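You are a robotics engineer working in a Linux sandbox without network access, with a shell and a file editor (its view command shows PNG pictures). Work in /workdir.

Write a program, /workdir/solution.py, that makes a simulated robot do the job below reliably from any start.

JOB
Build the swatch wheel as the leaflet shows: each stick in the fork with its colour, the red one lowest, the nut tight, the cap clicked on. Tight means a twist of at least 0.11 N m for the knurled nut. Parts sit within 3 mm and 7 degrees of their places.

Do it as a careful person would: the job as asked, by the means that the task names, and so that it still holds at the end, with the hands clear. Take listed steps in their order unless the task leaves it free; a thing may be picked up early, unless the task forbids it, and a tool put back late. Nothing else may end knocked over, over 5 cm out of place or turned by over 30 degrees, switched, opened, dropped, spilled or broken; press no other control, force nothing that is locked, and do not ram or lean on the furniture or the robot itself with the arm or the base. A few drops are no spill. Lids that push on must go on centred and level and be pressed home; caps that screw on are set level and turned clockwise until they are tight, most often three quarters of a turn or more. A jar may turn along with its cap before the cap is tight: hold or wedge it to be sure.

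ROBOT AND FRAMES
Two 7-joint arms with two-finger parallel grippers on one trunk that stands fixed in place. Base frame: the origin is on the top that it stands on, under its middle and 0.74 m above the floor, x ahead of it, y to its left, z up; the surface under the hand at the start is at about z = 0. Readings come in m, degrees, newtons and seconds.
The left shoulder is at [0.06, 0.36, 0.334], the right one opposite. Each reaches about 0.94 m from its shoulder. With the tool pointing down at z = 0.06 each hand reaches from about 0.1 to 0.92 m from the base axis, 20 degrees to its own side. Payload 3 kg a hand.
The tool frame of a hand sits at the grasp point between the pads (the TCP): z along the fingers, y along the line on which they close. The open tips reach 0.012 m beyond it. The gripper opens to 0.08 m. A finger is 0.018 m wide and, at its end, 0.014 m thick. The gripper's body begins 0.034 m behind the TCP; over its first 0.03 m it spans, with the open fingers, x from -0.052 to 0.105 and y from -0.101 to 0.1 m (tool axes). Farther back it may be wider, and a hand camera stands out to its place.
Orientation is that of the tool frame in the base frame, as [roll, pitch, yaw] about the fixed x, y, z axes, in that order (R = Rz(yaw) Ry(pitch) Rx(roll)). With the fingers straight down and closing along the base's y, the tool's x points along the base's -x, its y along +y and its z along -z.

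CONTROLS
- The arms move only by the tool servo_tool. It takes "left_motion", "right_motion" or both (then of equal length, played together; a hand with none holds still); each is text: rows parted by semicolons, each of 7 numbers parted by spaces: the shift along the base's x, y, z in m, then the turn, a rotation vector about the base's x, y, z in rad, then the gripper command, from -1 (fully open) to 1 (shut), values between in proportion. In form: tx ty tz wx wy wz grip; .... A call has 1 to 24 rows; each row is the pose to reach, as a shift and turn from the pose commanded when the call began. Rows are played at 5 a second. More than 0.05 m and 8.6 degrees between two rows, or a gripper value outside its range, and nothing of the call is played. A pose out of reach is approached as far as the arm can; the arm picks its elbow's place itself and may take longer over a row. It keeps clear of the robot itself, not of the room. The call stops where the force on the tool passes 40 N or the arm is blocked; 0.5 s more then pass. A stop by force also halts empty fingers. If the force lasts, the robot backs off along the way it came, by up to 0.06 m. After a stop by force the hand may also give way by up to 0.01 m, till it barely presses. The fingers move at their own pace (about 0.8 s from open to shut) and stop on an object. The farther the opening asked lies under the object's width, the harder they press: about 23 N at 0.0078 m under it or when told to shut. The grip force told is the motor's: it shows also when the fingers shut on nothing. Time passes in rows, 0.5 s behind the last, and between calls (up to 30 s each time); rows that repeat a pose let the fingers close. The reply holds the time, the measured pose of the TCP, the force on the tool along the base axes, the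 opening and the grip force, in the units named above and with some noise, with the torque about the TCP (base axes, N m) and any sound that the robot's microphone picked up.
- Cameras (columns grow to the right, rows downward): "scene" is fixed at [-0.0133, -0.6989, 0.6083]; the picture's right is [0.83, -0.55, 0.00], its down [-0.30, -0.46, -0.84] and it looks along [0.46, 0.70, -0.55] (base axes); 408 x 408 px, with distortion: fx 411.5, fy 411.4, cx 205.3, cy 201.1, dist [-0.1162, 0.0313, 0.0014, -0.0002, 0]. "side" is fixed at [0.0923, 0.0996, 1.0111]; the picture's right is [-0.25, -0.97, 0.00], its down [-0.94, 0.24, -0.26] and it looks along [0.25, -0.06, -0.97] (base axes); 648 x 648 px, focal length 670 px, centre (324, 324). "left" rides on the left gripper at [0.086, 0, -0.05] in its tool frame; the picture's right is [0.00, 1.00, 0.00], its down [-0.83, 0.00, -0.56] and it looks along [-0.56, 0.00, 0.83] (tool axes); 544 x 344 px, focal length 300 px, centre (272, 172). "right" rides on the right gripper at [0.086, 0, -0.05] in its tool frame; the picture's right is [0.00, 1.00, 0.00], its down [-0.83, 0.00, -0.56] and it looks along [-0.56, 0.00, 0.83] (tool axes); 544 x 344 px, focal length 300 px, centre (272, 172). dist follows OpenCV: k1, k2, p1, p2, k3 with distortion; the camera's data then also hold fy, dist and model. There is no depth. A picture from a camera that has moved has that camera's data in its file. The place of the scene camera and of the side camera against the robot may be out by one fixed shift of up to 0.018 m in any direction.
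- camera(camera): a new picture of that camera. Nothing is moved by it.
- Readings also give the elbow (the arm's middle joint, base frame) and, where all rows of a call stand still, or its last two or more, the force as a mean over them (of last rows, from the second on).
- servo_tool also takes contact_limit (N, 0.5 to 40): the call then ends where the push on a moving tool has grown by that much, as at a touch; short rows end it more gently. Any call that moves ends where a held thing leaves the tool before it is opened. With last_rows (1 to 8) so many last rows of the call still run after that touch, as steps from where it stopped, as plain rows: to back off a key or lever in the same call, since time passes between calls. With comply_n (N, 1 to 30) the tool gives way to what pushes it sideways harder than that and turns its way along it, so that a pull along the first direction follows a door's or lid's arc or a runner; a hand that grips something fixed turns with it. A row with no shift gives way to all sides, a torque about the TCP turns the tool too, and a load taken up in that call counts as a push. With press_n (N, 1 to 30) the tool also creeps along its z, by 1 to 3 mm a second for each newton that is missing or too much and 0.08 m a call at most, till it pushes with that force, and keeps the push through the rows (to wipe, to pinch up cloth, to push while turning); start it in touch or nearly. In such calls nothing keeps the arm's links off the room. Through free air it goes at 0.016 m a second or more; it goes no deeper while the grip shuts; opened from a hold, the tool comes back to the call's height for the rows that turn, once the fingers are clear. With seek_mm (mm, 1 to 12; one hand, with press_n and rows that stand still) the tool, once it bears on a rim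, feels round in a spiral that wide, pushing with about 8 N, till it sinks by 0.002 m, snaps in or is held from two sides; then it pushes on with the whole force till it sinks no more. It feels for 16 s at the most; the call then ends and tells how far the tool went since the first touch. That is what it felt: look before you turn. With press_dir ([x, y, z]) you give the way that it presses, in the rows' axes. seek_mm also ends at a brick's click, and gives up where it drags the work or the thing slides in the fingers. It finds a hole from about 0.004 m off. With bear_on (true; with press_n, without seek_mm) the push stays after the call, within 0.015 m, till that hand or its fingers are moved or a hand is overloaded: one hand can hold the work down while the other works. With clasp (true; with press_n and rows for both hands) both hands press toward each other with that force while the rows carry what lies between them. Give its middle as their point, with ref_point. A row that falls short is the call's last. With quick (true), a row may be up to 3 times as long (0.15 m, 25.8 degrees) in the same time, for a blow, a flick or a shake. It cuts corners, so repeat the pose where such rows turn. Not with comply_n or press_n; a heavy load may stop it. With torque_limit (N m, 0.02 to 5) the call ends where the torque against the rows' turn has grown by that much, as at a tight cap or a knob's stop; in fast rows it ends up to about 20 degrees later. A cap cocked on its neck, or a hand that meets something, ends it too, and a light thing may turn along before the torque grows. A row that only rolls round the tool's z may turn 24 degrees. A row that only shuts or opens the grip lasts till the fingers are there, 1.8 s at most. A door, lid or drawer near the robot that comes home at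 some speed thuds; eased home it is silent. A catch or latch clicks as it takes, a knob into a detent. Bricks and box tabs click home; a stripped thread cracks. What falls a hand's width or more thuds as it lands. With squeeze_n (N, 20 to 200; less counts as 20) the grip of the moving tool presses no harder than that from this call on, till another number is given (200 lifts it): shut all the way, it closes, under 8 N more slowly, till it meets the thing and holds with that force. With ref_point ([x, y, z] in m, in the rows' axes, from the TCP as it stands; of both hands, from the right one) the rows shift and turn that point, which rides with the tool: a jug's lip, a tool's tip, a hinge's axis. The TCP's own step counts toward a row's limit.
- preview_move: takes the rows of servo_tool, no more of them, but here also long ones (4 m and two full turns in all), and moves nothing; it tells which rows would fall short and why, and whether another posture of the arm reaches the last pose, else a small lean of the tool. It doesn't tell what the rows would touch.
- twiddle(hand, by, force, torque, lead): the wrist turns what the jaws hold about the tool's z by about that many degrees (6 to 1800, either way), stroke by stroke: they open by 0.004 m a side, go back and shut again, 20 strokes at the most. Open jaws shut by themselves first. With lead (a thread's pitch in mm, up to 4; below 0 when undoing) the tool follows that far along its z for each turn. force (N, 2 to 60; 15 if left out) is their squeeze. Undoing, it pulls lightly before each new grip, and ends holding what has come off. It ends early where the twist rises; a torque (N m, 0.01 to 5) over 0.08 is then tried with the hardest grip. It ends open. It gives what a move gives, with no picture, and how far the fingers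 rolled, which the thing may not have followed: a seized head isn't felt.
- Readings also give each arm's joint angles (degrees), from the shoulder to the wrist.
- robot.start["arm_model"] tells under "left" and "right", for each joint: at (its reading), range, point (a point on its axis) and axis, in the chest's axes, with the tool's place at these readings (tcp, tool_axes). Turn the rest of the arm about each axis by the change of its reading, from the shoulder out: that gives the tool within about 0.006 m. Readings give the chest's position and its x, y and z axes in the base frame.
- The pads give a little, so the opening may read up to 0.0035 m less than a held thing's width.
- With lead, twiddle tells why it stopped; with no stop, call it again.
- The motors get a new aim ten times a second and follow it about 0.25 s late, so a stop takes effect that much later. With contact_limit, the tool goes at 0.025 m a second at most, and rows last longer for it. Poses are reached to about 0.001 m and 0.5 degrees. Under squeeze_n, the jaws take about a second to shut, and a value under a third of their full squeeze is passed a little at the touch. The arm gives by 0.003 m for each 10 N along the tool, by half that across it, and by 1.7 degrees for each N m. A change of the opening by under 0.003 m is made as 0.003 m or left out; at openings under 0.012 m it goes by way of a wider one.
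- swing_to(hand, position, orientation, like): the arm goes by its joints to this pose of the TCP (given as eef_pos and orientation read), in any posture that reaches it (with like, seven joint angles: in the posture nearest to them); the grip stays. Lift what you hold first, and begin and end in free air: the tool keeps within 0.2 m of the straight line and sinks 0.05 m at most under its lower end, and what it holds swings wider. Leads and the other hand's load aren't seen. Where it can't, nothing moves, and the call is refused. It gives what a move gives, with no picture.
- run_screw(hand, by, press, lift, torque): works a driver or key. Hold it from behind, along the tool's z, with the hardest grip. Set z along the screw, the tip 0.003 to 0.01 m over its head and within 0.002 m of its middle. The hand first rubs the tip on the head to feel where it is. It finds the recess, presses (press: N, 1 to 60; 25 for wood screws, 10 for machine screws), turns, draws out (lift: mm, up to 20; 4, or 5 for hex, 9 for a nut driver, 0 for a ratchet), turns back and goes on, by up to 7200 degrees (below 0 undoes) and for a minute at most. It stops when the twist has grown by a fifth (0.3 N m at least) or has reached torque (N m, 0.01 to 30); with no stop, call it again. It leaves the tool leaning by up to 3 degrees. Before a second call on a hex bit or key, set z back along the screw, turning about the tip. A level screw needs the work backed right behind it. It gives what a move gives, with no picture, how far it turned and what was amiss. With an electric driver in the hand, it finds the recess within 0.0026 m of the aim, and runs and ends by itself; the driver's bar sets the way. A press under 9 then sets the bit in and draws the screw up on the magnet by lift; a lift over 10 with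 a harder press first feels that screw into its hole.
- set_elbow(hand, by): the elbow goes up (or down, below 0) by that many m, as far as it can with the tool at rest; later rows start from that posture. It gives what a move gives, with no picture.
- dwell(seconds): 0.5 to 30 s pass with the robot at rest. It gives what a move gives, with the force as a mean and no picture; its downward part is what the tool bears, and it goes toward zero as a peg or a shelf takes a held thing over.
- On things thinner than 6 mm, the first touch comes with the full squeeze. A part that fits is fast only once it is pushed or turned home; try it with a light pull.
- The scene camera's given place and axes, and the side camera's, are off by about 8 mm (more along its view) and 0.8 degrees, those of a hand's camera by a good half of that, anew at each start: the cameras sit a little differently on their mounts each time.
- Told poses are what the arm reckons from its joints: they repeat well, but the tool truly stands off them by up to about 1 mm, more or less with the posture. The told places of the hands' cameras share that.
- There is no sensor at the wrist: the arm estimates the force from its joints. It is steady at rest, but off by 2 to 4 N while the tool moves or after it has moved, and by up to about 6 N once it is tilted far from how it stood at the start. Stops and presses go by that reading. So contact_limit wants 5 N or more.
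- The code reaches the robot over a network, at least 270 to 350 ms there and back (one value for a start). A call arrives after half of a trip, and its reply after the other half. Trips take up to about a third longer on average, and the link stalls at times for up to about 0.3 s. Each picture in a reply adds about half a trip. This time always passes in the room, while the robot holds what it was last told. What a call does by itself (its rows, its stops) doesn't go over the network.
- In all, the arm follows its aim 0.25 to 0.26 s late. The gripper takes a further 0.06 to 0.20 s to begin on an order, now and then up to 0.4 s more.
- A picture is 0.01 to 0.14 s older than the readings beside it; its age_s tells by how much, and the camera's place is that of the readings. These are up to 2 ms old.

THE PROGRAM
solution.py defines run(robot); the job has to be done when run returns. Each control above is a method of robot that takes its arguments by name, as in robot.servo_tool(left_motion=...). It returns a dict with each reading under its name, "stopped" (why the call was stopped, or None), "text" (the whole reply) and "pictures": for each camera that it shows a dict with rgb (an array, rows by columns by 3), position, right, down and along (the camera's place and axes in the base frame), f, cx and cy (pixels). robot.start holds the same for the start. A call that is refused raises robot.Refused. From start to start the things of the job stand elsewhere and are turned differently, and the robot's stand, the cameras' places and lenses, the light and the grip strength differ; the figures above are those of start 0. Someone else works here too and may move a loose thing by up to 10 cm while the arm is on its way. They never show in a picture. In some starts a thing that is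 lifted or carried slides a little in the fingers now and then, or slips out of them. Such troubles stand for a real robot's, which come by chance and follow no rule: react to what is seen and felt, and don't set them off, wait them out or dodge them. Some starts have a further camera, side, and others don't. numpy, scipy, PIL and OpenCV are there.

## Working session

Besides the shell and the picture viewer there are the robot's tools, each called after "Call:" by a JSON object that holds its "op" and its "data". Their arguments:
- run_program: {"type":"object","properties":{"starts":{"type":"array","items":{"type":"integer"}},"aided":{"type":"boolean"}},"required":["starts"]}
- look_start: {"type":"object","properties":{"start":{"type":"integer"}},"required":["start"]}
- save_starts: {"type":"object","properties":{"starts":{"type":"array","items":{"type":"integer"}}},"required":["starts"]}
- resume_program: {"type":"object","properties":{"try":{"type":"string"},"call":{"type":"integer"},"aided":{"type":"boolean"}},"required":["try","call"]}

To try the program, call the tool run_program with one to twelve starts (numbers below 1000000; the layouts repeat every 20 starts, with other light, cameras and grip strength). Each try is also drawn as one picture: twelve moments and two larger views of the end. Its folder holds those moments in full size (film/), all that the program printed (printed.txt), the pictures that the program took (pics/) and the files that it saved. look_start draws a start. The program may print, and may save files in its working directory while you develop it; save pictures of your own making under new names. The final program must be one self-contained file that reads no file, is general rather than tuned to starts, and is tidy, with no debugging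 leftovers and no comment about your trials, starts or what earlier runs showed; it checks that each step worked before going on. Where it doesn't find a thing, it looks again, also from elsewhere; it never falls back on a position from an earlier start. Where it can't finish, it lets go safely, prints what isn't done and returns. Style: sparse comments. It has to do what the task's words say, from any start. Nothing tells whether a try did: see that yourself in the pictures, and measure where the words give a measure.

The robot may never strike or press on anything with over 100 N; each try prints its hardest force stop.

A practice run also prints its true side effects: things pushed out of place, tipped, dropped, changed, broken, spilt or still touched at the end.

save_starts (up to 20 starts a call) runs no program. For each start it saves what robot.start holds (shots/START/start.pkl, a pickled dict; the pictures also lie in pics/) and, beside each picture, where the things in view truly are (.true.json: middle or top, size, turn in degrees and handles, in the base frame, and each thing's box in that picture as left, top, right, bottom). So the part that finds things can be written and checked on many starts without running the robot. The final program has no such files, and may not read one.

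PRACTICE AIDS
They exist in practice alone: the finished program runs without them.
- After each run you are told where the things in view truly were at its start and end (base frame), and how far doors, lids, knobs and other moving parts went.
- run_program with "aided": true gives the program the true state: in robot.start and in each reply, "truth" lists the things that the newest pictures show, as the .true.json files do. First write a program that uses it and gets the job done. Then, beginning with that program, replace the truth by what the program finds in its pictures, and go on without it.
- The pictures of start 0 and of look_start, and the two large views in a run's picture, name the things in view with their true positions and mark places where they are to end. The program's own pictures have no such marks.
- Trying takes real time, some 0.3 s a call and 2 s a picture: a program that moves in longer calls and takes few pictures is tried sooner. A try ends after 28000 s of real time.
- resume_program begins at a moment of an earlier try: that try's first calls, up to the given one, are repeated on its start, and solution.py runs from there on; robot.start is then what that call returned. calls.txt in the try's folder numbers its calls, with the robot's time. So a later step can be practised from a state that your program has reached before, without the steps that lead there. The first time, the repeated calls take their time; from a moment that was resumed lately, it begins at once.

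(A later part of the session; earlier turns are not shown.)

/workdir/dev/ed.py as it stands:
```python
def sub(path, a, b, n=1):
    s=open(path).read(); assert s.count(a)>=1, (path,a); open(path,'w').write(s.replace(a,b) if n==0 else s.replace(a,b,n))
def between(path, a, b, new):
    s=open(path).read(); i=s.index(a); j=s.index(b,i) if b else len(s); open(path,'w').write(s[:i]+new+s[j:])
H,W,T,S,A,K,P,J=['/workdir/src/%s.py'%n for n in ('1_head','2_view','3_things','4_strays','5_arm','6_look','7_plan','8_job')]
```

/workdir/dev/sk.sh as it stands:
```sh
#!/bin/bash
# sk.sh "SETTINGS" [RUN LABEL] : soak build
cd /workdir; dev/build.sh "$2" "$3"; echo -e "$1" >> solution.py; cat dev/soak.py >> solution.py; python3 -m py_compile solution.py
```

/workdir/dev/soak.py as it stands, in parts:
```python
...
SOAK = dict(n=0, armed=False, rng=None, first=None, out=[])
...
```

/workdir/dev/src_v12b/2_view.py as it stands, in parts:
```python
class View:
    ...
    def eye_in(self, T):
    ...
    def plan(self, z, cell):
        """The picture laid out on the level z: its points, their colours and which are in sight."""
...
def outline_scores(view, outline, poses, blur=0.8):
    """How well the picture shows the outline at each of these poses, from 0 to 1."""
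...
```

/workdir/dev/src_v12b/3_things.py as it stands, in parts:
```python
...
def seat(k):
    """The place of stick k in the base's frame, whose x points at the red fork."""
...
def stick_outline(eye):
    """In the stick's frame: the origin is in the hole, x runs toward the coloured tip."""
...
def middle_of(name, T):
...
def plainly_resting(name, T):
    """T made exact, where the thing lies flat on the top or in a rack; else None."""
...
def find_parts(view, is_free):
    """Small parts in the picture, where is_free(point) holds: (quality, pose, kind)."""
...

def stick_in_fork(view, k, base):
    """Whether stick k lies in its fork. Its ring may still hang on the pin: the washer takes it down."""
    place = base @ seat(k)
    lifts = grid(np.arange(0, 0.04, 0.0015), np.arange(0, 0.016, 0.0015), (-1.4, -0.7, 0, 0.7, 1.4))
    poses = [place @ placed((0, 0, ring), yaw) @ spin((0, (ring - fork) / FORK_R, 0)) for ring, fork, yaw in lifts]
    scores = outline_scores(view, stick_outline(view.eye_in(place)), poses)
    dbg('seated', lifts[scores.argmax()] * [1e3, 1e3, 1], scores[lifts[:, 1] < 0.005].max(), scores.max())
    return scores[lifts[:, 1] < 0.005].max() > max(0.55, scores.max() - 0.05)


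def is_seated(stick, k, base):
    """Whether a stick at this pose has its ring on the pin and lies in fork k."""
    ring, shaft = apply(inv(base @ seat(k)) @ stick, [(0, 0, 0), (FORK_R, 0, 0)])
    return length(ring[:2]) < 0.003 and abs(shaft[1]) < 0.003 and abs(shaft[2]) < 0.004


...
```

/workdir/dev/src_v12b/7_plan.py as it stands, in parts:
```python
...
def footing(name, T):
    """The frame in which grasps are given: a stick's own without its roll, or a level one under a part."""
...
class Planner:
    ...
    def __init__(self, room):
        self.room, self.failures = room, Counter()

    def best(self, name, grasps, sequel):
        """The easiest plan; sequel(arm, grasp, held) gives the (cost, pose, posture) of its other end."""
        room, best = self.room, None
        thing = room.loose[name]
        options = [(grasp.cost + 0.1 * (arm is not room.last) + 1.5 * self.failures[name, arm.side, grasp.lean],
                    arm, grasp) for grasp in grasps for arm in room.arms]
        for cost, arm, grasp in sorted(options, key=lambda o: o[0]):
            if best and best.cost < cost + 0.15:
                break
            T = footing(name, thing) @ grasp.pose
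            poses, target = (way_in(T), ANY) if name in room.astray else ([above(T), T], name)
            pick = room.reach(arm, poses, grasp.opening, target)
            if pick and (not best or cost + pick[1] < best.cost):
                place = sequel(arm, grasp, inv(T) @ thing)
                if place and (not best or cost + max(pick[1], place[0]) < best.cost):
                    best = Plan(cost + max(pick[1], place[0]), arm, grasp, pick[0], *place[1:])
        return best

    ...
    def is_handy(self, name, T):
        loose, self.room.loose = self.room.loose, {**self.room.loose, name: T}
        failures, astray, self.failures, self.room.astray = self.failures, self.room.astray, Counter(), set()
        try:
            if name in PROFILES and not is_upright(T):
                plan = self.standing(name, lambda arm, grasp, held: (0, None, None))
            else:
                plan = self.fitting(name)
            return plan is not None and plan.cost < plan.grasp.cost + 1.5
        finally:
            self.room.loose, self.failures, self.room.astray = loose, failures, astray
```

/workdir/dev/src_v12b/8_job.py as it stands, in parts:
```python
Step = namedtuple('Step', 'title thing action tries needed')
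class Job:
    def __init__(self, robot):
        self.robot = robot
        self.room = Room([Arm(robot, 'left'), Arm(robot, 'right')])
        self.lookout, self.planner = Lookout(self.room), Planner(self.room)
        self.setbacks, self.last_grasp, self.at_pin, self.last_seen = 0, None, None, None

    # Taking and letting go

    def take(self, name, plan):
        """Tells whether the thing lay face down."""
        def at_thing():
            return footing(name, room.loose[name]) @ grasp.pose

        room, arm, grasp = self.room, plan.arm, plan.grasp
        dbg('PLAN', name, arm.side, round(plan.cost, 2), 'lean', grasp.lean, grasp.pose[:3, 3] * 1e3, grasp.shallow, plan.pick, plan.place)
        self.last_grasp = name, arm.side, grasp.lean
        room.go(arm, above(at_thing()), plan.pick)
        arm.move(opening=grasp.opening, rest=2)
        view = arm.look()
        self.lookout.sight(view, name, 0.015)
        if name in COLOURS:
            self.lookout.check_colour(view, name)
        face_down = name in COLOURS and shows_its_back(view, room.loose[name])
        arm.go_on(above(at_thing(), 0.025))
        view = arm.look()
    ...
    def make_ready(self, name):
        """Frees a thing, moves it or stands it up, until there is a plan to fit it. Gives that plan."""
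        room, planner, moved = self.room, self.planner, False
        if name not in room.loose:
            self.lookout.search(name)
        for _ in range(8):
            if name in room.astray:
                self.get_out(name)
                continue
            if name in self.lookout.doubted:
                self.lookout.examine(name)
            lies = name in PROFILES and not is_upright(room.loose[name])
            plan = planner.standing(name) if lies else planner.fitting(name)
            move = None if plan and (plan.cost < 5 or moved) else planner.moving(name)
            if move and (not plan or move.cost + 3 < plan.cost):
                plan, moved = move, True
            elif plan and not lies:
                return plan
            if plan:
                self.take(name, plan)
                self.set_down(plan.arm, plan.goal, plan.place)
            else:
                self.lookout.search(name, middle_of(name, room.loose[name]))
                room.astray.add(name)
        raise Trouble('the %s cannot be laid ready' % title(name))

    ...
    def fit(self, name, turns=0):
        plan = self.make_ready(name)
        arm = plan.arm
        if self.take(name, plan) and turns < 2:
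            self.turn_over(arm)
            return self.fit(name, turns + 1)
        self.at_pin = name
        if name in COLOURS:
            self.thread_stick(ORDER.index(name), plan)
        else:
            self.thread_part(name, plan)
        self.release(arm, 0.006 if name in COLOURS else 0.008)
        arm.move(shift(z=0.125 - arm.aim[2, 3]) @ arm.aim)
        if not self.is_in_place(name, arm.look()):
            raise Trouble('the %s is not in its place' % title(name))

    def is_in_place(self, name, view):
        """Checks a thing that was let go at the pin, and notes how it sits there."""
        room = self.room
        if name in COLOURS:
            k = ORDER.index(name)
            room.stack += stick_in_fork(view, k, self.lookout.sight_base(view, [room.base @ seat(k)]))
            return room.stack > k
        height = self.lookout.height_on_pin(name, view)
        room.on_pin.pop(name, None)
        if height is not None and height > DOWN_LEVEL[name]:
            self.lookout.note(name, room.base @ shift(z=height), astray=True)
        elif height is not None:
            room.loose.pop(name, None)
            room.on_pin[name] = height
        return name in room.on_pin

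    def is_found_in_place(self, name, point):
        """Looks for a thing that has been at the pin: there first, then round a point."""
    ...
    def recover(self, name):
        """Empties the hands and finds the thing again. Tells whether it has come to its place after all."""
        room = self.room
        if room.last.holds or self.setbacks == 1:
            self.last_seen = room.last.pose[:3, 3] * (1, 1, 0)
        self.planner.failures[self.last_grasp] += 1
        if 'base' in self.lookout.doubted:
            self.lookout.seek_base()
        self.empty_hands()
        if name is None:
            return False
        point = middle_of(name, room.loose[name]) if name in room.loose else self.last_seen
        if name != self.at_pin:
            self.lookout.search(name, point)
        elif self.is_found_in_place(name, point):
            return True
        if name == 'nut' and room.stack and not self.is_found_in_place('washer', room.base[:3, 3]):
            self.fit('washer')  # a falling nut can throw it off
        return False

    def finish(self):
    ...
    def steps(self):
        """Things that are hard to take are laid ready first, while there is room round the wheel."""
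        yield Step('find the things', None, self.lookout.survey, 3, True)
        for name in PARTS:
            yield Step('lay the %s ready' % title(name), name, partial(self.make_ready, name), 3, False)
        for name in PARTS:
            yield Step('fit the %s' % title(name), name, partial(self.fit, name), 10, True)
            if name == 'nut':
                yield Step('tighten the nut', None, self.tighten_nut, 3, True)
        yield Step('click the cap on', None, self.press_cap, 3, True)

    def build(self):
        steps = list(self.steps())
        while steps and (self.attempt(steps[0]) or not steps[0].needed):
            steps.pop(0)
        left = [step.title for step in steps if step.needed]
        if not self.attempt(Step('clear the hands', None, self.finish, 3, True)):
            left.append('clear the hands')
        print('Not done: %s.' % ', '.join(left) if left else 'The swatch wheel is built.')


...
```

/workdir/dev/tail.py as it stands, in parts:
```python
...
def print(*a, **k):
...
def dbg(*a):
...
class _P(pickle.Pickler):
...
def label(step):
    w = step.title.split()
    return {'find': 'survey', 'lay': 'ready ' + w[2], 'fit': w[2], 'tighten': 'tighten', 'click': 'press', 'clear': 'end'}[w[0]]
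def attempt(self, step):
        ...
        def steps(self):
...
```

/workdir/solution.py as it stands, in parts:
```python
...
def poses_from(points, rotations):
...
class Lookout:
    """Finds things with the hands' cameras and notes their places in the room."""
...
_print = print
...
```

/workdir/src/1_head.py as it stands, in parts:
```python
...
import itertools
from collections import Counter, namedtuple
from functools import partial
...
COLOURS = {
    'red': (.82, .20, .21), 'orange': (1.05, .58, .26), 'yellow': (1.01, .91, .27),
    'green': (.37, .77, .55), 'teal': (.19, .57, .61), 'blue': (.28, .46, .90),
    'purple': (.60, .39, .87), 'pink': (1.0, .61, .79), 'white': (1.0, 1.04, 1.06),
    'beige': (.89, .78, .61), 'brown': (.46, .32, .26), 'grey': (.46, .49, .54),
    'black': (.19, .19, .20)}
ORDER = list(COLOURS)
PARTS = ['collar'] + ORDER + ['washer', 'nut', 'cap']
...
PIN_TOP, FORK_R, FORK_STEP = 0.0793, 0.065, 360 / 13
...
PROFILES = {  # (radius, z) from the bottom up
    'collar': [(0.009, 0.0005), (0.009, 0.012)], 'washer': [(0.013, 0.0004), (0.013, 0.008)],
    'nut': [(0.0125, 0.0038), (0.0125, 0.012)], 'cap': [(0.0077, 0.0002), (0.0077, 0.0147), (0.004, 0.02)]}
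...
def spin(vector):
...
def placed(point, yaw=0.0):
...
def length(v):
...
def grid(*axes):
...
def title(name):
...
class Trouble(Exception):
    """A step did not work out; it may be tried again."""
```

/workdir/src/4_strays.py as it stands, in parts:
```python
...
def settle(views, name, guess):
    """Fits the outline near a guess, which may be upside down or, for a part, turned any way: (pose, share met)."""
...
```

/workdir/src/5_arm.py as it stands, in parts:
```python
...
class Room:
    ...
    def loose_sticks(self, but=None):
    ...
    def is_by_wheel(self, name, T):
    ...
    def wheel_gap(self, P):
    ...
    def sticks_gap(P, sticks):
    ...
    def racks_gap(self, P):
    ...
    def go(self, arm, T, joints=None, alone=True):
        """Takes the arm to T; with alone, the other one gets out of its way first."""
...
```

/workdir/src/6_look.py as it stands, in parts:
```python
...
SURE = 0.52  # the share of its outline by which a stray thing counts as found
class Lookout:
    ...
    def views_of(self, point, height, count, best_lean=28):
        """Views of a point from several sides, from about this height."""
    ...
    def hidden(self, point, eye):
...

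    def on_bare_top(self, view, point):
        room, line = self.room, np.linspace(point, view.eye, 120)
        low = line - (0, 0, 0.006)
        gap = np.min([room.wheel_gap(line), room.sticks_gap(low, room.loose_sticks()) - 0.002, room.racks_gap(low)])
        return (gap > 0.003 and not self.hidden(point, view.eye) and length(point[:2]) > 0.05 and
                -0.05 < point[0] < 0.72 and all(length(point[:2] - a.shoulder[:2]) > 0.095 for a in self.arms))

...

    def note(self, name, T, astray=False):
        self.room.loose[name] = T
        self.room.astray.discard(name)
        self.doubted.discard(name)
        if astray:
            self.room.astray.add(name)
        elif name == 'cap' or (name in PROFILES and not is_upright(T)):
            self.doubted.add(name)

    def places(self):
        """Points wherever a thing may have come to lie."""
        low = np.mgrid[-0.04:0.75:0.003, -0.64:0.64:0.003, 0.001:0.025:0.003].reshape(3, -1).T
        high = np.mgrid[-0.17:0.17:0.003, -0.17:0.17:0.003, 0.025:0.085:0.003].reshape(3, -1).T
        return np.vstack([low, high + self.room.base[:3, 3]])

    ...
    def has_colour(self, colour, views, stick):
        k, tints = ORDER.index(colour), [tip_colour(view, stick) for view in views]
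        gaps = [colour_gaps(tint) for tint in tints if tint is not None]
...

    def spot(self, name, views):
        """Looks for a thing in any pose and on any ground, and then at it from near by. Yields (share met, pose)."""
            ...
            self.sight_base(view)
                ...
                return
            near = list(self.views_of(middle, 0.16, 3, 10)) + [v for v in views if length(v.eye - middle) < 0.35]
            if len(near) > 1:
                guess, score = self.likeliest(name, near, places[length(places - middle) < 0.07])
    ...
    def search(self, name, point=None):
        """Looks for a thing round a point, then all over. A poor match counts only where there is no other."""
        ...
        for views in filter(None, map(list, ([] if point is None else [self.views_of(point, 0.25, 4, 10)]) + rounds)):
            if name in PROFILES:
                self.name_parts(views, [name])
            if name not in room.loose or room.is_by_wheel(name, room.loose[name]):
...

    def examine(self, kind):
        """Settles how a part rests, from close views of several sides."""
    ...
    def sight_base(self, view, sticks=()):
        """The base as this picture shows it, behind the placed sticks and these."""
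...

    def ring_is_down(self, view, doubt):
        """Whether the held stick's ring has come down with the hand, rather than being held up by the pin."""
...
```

```bash
cd /workdir/dev; python3 - <<'E'
from ed import *
# planner: shun failed grasps by pose as well
sub(P,"self.room, self.failures = room, Counter()\n","""self.room, self.failures = room, []

    def mistrust(self, name, arm, lean, T):
        \"\"\"The cost of a grasp for being like those that have failed.\"\"\"
        return sum(((arm, lean) == (a, l)) + 2 * (abs(T[:3, 1] @ U[:3, 1]) > 0.93 and length((T - U)[:3, 3]) < 0.007)
                   for thing, a, l, U in self.failures if thing == name)
""".replace("(a, l)","(hand, tilt)").replace("thing, a, l, U","thing, hand, tilt, U"))
sub(P,"""        thing = room.loose[name]
        options = [(grasp.cost + 0.1 * (arm is not room.last) + 1.5 * self.failures[name, arm.side, grasp.lean],
                    arm, grasp) for grasp in grasps for arm in room.arms]""","""        thing, frame = room.loose[name], footing(name, room.loose[name])
        options = [(grasp.cost + 0.1 * (arm is not room.last) + self.mistrust(name, arm, grasp.lean, frame @ grasp.pose),
                    arm, grasp) for grasp in grasps for arm in room.arms]""")
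sub(P,"            T = footing(name, thing) @ grasp.pose\n            poses, target","            T = frame @ grasp.pose\n            poses, target")
sub(P,"self.failures, self.room.astray, Counter(), set()","self.failures, self.room.astray, [], set()")
sub(H,"from collections import Counter, namedtuple","from collections import namedtuple")
sub(J,"        self.last_grasp = name, arm.side, grasp.lean\n        room.go(arm, above","        self.last_grasp = name, arm, grasp.lean, at_thing()\n        room.go(arm, above")
sub(J,"        self.last_grasp = name, arm.side, grasp.lean\n        self.room.go(arm, high","        self.last_grasp = name, arm, grasp.lean, T\n        self.room.go(arm, high")
sub(J,"        self.planner.failures[self.last_grasp] += 1\n","        if self.last_grasp:\n            self.planner.failures.append(self.last_grasp)\n")

# search
between(K,"    def on_bare_top","    def note",'''    def beside_robot(self, P):
        stands = np.min([length(P[..., :2] - arm.shoulder[:2]) for arm in self.arms], 0)
        return (length(P[..., :2]) > 0.05) & (stands > 0.088)

    def on_bare_top(self, view, point):
        room, line = self.room, np.linspace(point, view.eye, 120)
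        low = line - (0, 0, 0.006)
        gap = np.min([room.wheel_gap(line), room.sticks_gap(low, room.loose_sticks()) - 0.002, room.racks_gap(low)])
        return gap > 0.003 and -0.05 < point[0] < 0.72 and self.beside_robot(point) and not self.hidden(point, view.eye)

    def parts_in(self, views, kinds):
        """For each kind, where such a part may lie on the bare top: (quality, pose), the likeliest first."""
        found = [f for view in views for f in find_parts(view, partial(self.on_bare_top, view))]
        others = [middle_of(kind, T) for kind, T in self.room.loose.items() if kind in PROFILES and kind not in kinds]
        parts = {kind: [] for kind in kinds}
        for kind, ranked in parts.items():
            same = [(quality, T, middle_of(kind, T)) for quality, T, k in found if k == kind and quality > 0.45]
            taken = list(others)
            for quality, T, P in sorted(same, key=lambda f: -f[0] - sum(q ** 2 for q, _, Q in same if length(f[2] - Q) < 0.01)):
                if all(length(P - Q) > 0.014 for Q in taken):
                    ranked.append((quality, T))
                    taken.append(P)
        return parts

    def name_parts(self, views, kinds=tuple(PROFILES)):
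        for kind, ranked in self.parts_in(views, kinds).items():
            if ranked:
                self.note(kind, ranked[0][1])

''')
sub(K,"        return np.vstack([low, high + self.room.base[:3, 3]])","        return np.vstack([low[self.beside_robot(low)], high + self.room.base[:3, 3]])")
sub(K,"        k, tints = ORDER.index(colour)","        k, tints = ORDER.index(colour)")
sub(K,'''    def spot(self, name, views):''','''    def near_views(self, point, views):
        return list(self.views_of(point, 0.16, 3, 10)) + [view for view in views if length(view.eye - point) < 0.35]

    def spot_on_top(self, name, views):
        """Looks for a part on the bare top, and at doubtful ones from near by. Yields (share met, pose)."""
        for quality, T in self.parts_in(views, [name])[name][:3] if name in PROFILES else []:
            dbg('blob', name, middle_of(name, T) * 1e3, quality)
            if self.room.is_by_wheel(name, T):
                yield min(quality, SURE), T
            elif quality > 0.62:
                yield quality, T
            elif near := self.near_views(middle_of(name, T), views):
                dbg('checked', settle(near, name, T)[1])
                yield settle(near, name, T)[::-1]

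    def spot(self, name, views):''')
sub(K,"            near = list(self.views_of(middle, 0.16, 3, 10)) + [v for v in views if length(v.eye - middle) < 0.35]\n","            near = self.near_views(middle, views)\n")
between(K,"            if name in PROFILES:\n                self.name_parts(views, [name])","    def examine",'''            for found in itertools.chain(self.spot_on_top(name, views), self.spot(name, views)):
                best = max(best, found, key=lambda b: b[0])
                if best[0] > SURE:
                    break
            if best[0] > SURE:
                break
        if best[1] is None:
            raise Trouble('the %s is nowhere to be seen' % title(name))
        plain = plainly_resting(name, best[1])
        self.note(name, best[1] if plain is None else plain, plain is None or room.is_by_wheel(name, best[1]))

''')
sub(K,'''    def ring_is_down(''','''    def sticks_out(self):
        """Those of the placed sticks that no view shows in their forks."""
        room, out = self.room, range(self.room.stack)
        views = self.views_of(room.base[:3, 3] + (0, 0, 0.04), 0.24, 3, 10)
        while out and (view := next(views, None)):
            base = self.sight_base(view)
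            dbg('forks', np.array([fork_scores(view, k, base, 0.04)[0] for k in out]))
            out = [k for k in out if fork_scores(view, k, base, 0.04)[0] < 0.45]
        return [ORDER[k] for k in out]

    def ring_is_down(''')
between(T,"def stick_in_fork","def is_seated",'''def fork_scores(view, k, base, beyond=-1.0):
    """How well stick k shows in its fork, and in or over it. Its ring may still hang on the pin."""
    place = base @ seat(k)
    lifts = grid(np.arange(0, 0.04, 0.0015), np.arange(0, 0.016, 0.0015), (-1.4, -0.7, 0, 0.7, 1.4))
    poses = [place @ placed((0, 0, ring), yaw) @ spin((0, (ring - fork) / FORK_R, 0)) for ring, fork, yaw in lifts]
    outline = stick_outline(view.eye_in(place))
    scores = outline_scores(view, outline[outline[:, 0] > beyond], poses)
    dbg('seated', lifts[scores.argmax()] * [1e3, 1e3, 1], scores[lifts[:, 1] < 0.005].max(), scores.max()) if beyond < 0 else 0
    return scores[lifts[:, 1] < 0.005].max(), scores.max()


''')
sub(J,"""            room.stack += stick_in_fork(view, k, self.lookout.sight_base(view, [room.base @ seat(k)]))
""","""            score, best = fork_scores(view, k, self.lookout.sight_base(view, [room.base @ seat(k)]))
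            room.stack += int(score > max(0.55, best - 0.05))
""")

# the wheel after a mishap
sub(H,'''    """A step did not work out; it may be tried again."""
''','''    """A step did not work out; it may be tried again."""


class Undone(Exception):
    """The step before this one has to be done again."""
''')
sub(J,"        self.setbacks, self.last_grasp, self.at_pin, self.last_seen = 0, None, None, None\n","        self.setbacks, self.last_grasp, self.at_pin, self.last_seen = 0, None, None, None\n        self.shaken, self.refits_left = False, 16\n")
sub(J,"            self.lookout.search(name)\n        for _ in range(8)","            self.lookout.search(name, room.base[:3, 3])\n        for _ in range(8)")
sub(J,"""        plan = self.make_ready(name)
        arm = plan.arm
""","""        plan = self.make_ready(name)
        if self.shaken and self.refits_left and name != 'cap':
            self.check_wheel(PARTS[PARTS.index(name) - 1])
        arm = plan.arm
""")
sub(J,'''    def is_in_place(self, name, view):''','''    def check_wheel(self, last):
        """What falls on the wheel can throw things off it. Then it is taken down as far as these."""
        room = self.room
        if self.lookout.sticks_out() or (last == 'washer' and not self.is_found_in_place(last, room.base[:3, 3])):
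            room.on_pin.pop(last, None)
            room.stack -= last in COLOURS
            self.refits_left -= 1
            raise Undone('the %s has to go on again' % title(last))
        self.shaken = False

    def check_forks(self):
        out = self.lookout.sticks_out()
        if out:
            raise Trouble('not in their forks: %s' % ', '.join(out))

    def is_in_place(self, name, view):''')
sub(J,"""        if name != self.at_pin:
            self.lookout.search(name, point)
        elif self.is_found_in_place(name, point):
            return True
        if name == 'nut' and room.stack and not self.is_found_in_place('washer', room.base[:3, 3]):
            self.fit('washer')  # a falling nut can throw it off
        return False
""","""        self.shaken = True
        if name == self.at_pin:
            return self.is_found_in_place(name, point)
        self.lookout.search(name, point)
        return False
""")
sub(J,"""        yield Step('click the cap on', None, self.press_cap, 3, True)
""","""        yield Step('click the cap on', None, self.press_cap, 3, True)
        yield Step('see all sticks in their forks', None, self.check_forks, 2, True)
""")
sub(J,"""        steps = list(self.steps())
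        while steps and (self.attempt(steps[0]) or not steps[0].needed):
            steps.pop(0)
        left = [step.title for step in steps if step.needed]
""","""        steps, done = list(self.steps()), 0
        while done < len(steps):
            try:
                if not self.attempt(steps[done]) and steps[done].needed:
                    break
                done += 1
            except Undone as undone:
                print('Setback:', undone)
                done -= 1
        left = [step.title for step in steps[done:] if step.needed]
""")
sub('/workdir/dev/tail.py',"'clear': 'end'}","'clear': 'end', 'see': 'forks'}")
E
python3 --version; cd /workdir; dev/build.sh final; python3 dev/lint.py; cat dev/t72.py | head -60
```

```text
Python 3.13.15
2397 solution.py
undefined set()
unused {'_', '__init__'} set()
unknown attrs set()
long [808, 1445]
from off import *
from t4 import make,W
import multiprocessing as mp
def ready(job,name):
    room,P=job.room,job.planner; o=[]; plan=None
    for _ in range(6):
        plan=P.fitting(name)
        if plan and plan.cost<5: break
        lies=name in PROFILES and not is_upright(room.loose[name])
        move=lies and P.standing(name) or P.moving(name)
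        if not move and not plan:
            pull=P.dragging(name)
            if pull:
                way=(pull.goal-footing(name,room.loose[name])@pull.grasp.pose)[:3,3]; room.loose[name]=shift(*way)@room.loose[name]
                o.append('drag %s %s'%(desc(pull),(way[:2]*1e3).round())); continue
        if not move or (plan and plan.cost<move.cost+3): break
        held=inv(footing(name,room.loose[name])@move.grasp.pose)@room.loose[name]; held[1,3]-=middle_of(name,held)[1]
        room.loose[name]=at_rest(name,move.goal@held); o.append(desc(move)+'w'*int(move.grasp.opening==.08))
    return plan,o
def setup(seed):
    rng=np.random.default_rng(seed); s=seed%20; job=make(s); room=job.room
    name=str(rng.choice([k for k in PROFILES if k in room.loose])); T0=room.loose[name]; r=RADIUS[name]+.004
    for _ in range(200):
        a=rng.uniform(0,2*np.pi); T=shift(*(rng.uniform(.04,.1)*np.array([np.cos(a),np.sin(a),0])))@T0; p=middle_of(name,T)*(1,1,0)
        g=dict(things=room.things_gap(p[None],name)[0],leaf=room.leaflet_gap(p[None])[0]+.005,robot=min(length(p)-.06,*(length(p[:2]-a.shoulder[:2])-.08 for a in room.arms)))
        if min(g.values())>r and not job.lookout.behind_leaflet(p) and p[0]>0: break
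    room.loose[name]=T
    return job,name,p,g
def trial(seed):
    job,name,p,g=setup(seed); t0=time.time(); plan,o=ready(job,name)
    return bool(plan),seed,seed%20,name,(p[:2]*1e3).round().tolist(),{k:round(v*1e3) for k,v in g.items()},o,round(time.time()-t0)
if __name__=='__main__':
    seeds=range(int(sys.argv[1])) if len(sys.argv)==2 else list(map(int,sys.argv[1:]))
    with mp.Pool(2) as p: R=p.map(trial,seeds,4)
    print(sum(r[0] for r in R),len(R),'max time',max(r[-1] for r in R),'sweeps',sum('w' in ''.join(r[-2]) for r in R))
    for r in R:
        if not r[0] or len(sys.argv)>2: print(*r)
```

```bash
cd /workdir; sed -n '808p;1445p' solution.py; cat dev/lint.py | tail -8; cat dev/t4.py
```

```text
            trials = np.repeat(poses, count, 0) @ middle @ poses_from(steps[:, :3], Rotation.from_rotvec(steps[:, 3:] / levers))
            for quality, T, P in sorted(same, key=lambda f: -f[0] - sum(q ** 2 for q, _, Q in same if length(f[2] - Q) < 0.01)):
stored={n.id for n in ast.walk(t) if isinstance(n,ast.Name) and not isinstance(n.ctx,ast.Load)}|{n.name for n in ast.walk(t) if isinstance(n,(ast.FunctionDef,ast.ClassDef,ast.ExceptHandler))}|{a.arg for a in ast.walk(t) if isinstance(a,ast.arg)}|{(a.asname or a.name) for a in ast.walk(t) if isinstance(a,ast.alias)}
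loaded={n.id for n in ast.walk(t) if isinstance(n,ast.Name) and isinstance(n.ctx,ast.Load)}; attrs={n.attr for n in ast.walk(t) if isinstance(n,ast.Attribute) and isinstance(n.ctx,ast.Load)}
sattrs={n.attr for n in ast.walk(t) if isinstance(n,ast.Attribute) and not isinstance(n.ctx,ast.Load)}
print('undefined',loaded-stored-set(dir(builtins)))
print('unused',stored-loaded-attrs-{None}, sattrs-attrs)
own={n.attr for n in ast.walk(t) if isinstance(n,ast.Attribute) and re.search(r'(^|\.)(self|room|arm|lookout|planner|view)$',ast.unparse(n.value))}
print('unknown attrs',own-stored-sattrs)
print('long',[i+1 for i,l in enumerate(s.split('\n')) if len(l)>125 and 'dbg' not in l])
from off import *
W=pickle.load(open('/workdir/dev/world.pkl','rb'))
def make(s):
    rb=types.SimpleNamespace(start=start(s)); job=Job(rb); room=job.room; T=truth(s)
    room.base=placed((*W[s]['base'][:2,3],0),180); room.leaflet=W[s]['leaf']
    room.loose={n.split()[0]:placed((*t['centre'][:2],.017),t['yaw'])@shift(-.0555) for n,t in T.items() if 'stick' in n}
    room.racks=list(room.loose.values())
    room.loose.update({n.split()[1]:shift(*t['centre'][:2]) for n,t in T.items() if 'stick' not in n})
    if W[s]['cap'] is not None and room.leaflet_gap(W[s]['cap'][None,:3,3])[0]>0: room.loose['cap']=at_rest('cap',W[s]['cap'])
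    return job
def desc(p): return '%s%d%s%s(%.1f)'%(p.arm.side[0],p.grasp.lean,'s'*p.grasp.shallow,'@%.0f'%(p.grasp.pose[0,3]*1e3) if p.grasp.pose[0,3]>.01 and p.cost>3 else '',p.cost)
if __name__=='__main__':
  for s in map(int,sys.argv[1:]) if sys.argv[1:] else range(20):
    t0=time.time(); job=make(s); room=job.room; P=job.planner; out=[]
    for name in ['collar']+ORDER+['washer','nut','cap']:
        if name not in room.loose: continue
        o=[]
        for _ in range(4):
            plan=P.fitting(name)
            if plan and plan.cost<5: break
            lies=name in PROFILES and not is_upright(room.loose[name])
            move=lies and P.standing(name) or P.moving(name)
            if not move or (plan and plan.cost<move.cost+3): break
            held=inv(footing(name,room.loose[name])@move.grasp.pose)@room.loose[name]
            room.loose[name]=at_rest(name,move.goal@held); o.append(desc(move)+'>%s'%(room.loose[name][:2,3]*100).round().astype(int))
        if o or not plan or plan.cost>3: out.append('| %s %s %s'%(name,' '.join(o),desc(plan) if plan else 'NONE!!'))
    print(s,' '.join(out),'%.0fs'%(time.time()-t0),flush=True)
```

```bash
cd /workdir/dev; python3 - <<'E'
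from ed import *
sub(S,"""            trials = np.repeat(poses, count, 0) @ middle @ poses_from(steps[:, :3], Rotation.from_rotvec(steps[:, 3:] / levers))
""","""            changes = poses_from(steps[:, :3], Rotation.from_rotvec(steps[:, 3:] / levers))
            trials = np.repeat(poses, count, 0) @ middle @ changes
""")
sub(K,"""            taken = list(others)
            for quality, T, P in sorted(same, key=lambda f: -f[0] - sum(q ** 2 for q, _, Q in same if length(f[2] - Q) < 0.01)):
""","""            votes = [quality + sum(q ** 2 for q, _, Q in same if length(P - Q) < 0.01) for quality, _, P in same]
            taken = list(others)
            for quality, T, P in (same[i] for i in np.argsort(votes)[::-1]):
""")
E
(OMP_NUM_THREADS=1 python3 t4.py $(seq 0 9) > /tmp/a.txt 2>&1 &  OMP_NUM_THREADS=1 python3 t4.py $(seq 10 19) > /tmp/b.txt 2>&1; wait); cat /tmp/a.txt /tmp/b.txt | cut -c1-250; cp /workdir/solution.py /tmp/s.py; cd /workdir; dev/build.sh final; python3 dev/lint.py
```

```text
Still running in the background as job /tmp/bash_jobs.1000/a426fb7932dd (pid 2477).
```

```bash
cat /tmp/a.txt /tmp/b.txt | cut -c1-250
```

```text
0 | washer l50(2.1)>[45 33] l0(0.0) | nut r15(0.8)>[ 39 -42] r0(1.0) | cap l-22(0.3)>[ 24 -15] l0(0.1) 31s
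1 | nut r40(2.5)>[ 48 -30] r0(0.3) | cap r-22(3.2)>[ 51 -42] r0(0.1) 61s
2 | green r-15(2.1)>[27  6] l0s(1.6) | purple  r10@49(3.9) | beige  r20@43(3.1) | grey l-24(3.1)>[34 11] l0s(2.3) | black  r20@43(5.4) | washer l0(0.0)>[21 -3] l0(0.1) | cap r30(1.5)>[22  9] r-22(1.2)>[18 15] r0(1.3) 205s
3 | yellow l30@104(3.0)>[35 29] r0s(2.6) | blue  r30@44(3.2) | brown  l36@45(3.8) | nut r15(0.8)>[ 48 -42] r0(0.3) | cap r44(1.5)>[18 -3] r0(0.2) 24s
4 | orange  r30@44(3.2) | beige  r20@51(3.2) | washer l-24(3.0)>[18  3] l0(0.1) | cap r-22(0.6)>[ 54 -36] r0(0.1) 12s
5 | orange  r36@45(3.9) | teal  r36@53(4.6) | purple  r36@45(3.4) | pink  r36@45(3.9) | beige  r36@53(4.4) | black  r30@44(6.4) 19s
6 | cap l-15(0.7)>[21 -3] l0(0.2) 12s
7 | black r0(1.1)>[42  0] l0s(3.0) | washer l-24(2.7)>[18 -6] l15(0.7) | nut r50(2.6)>[ 57 -39] r0(0.8) | cap r-22(4.7)>[ 48 -39] r0(0.7) 148s
8 | collar l50(2.3)>[21  6] r0(0.1) | nut r50(2.6)>[18 -3] r0(0.3) | cap l15(1.2)>[ 18 -16] r44(0.3)>[ 18 -15] l0(0.0) 62s
10 | cap r-22(5.0)>[18 -3] l0(0.0) 9s
11 | nut l-15(0.8)>[ 18 -15] l0(0.0) 10s
12 | collar r-24(1.7)>[21 15] r0(0.1) 15s
13 | washer r-15(0.7)>[15 15] r15(0.8) 14s
14 | collar r-15(0.7)>[15 15] r15(0.9) | red  l10@49(3.9) | yellow  l20@43(4.4) | nut l-15(0.8)>[ 18 -15] l0(0.0) | cap r-22(4.5)>[ 39 -27] r0(0.3) 44s
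15 | black r0(0.9)>[17 -7] r0s@30(3.0) | washer l-15(0.7)>[57 24] l0(0.2) | nut l-15(0.8)>[ 18 -15] l0(0.2) | cap r50(2.2)>[ 49 -41] r-22(1.5)>[ 48 -42] r0(0.1) 42s
16 | grey l0(0.0)>[45 18] l0s(1.8) | black  r10@41(4.5) | cap r15(0.9)>[ 47 -33] r-22(0.2)>[ 48 -33] r0(0.1) 11s
17 | washer r-24(2.0)>[21 15] r0(0.1) | nut r40(2.3)>[21 -6] l0(0.0) | cap l0(0.1)>[ 24 -16] r-22(0.3)>[ 24 -15] l0(0.0) 29s
18 | washer l30(1.3)>[39 30] l15(0.9) | cap r0(0.1)>[21 -2] l-22(1.3)>[21 -3] l0(0.2) 21s
19 | collar r-24(2.2)>[15 15] r15(0.8) | black r0(0.6)>[ 47 -29] l0s@30(3.2) | nut r50(3.6)>[18  6] r0(0.8) 37s
```

```bash
cat /tmp/bash_jobs.1000/a426fb7932dd/stdout | grep -vE "^(1?[0-8]|19) " | cut -c1-250; grep -h "^calls" /workdir/runs/06[24]*/printed.txt | head -24
```

```text
9 | orange r15(1.8)>[ 39 -39] r0s(1.6) | purple l0(1.0)>[14 -4] r0s(3.0) | black  r20@43(4.6) 10s
2399 solution.py
undefined set()
unused {'__init__', '_'} set()
unknown attrs set()
long []
calls 281 views 65 cpu 122
calls 690 views 150 cpu 148
calls 1241 views 280 cpu 227
calls 433 views 107 cpu 165
calls 1123 views 252 cpu 140
calls 795 views 186 cpu 191
calls 816 views 193 cpu 270
calls 1404 views 297 cpu 256
calls 1015 views 260 cpu 362
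calls 819 views 200 cpu 153
calls 533 views 135 cpu 70
calls 1049 views 228 cpu 125
calls 1126 views 237 cpu 214
calls 1184 views 251 cpu 233
calls 1239 views 263 cpu 246
calls 418 views 104 cpu 227
calls 1232 views 258 cpu 218
calls 1369 views 298 cpu 244
calls 1697 views 333 cpu 307
calls 1491 views 307 cpu 333
calls 1482 views 323 cpu 540
calls 756 views 169 cpu 424
calls 1143 views 242 cpu 193
calls 958 views 220 cpu 140
```

```bash
cd /workdir; cp solution.py dev/final_v13a.py; cat >> dev/soak.py <<'E'
_out = Lookout.sticks_out
def sticks_out(self):
    out, room = _out(self), self.room
    if out: _print('OUT', out)
    if 'fake' not in SOAK and room.stack > 9: SOAK['fake'] = SOAK['rng'].random() < globals().get('FAKE', 0)
    if SOAK.get('fake') and (SOAK['fake'] == 2 or 'washer' in room.on_pin) and 'nut' not in room.on_pin:
        SOAK['fake'] = 2 if room.stack > 11 else False
        if SOAK['fake']: return ['grey']
    return out
Lookout.sticks_out = sticks_out
E
dev/sk.sh "ANYWHERE=0.25\nQUOTA=dict(collar=3,washer=1,nut=2,cap=2)\nMOST=99\nFIRSTS=['collar']\nFAKE=0.4"
```

```text
2507 solution.py
```

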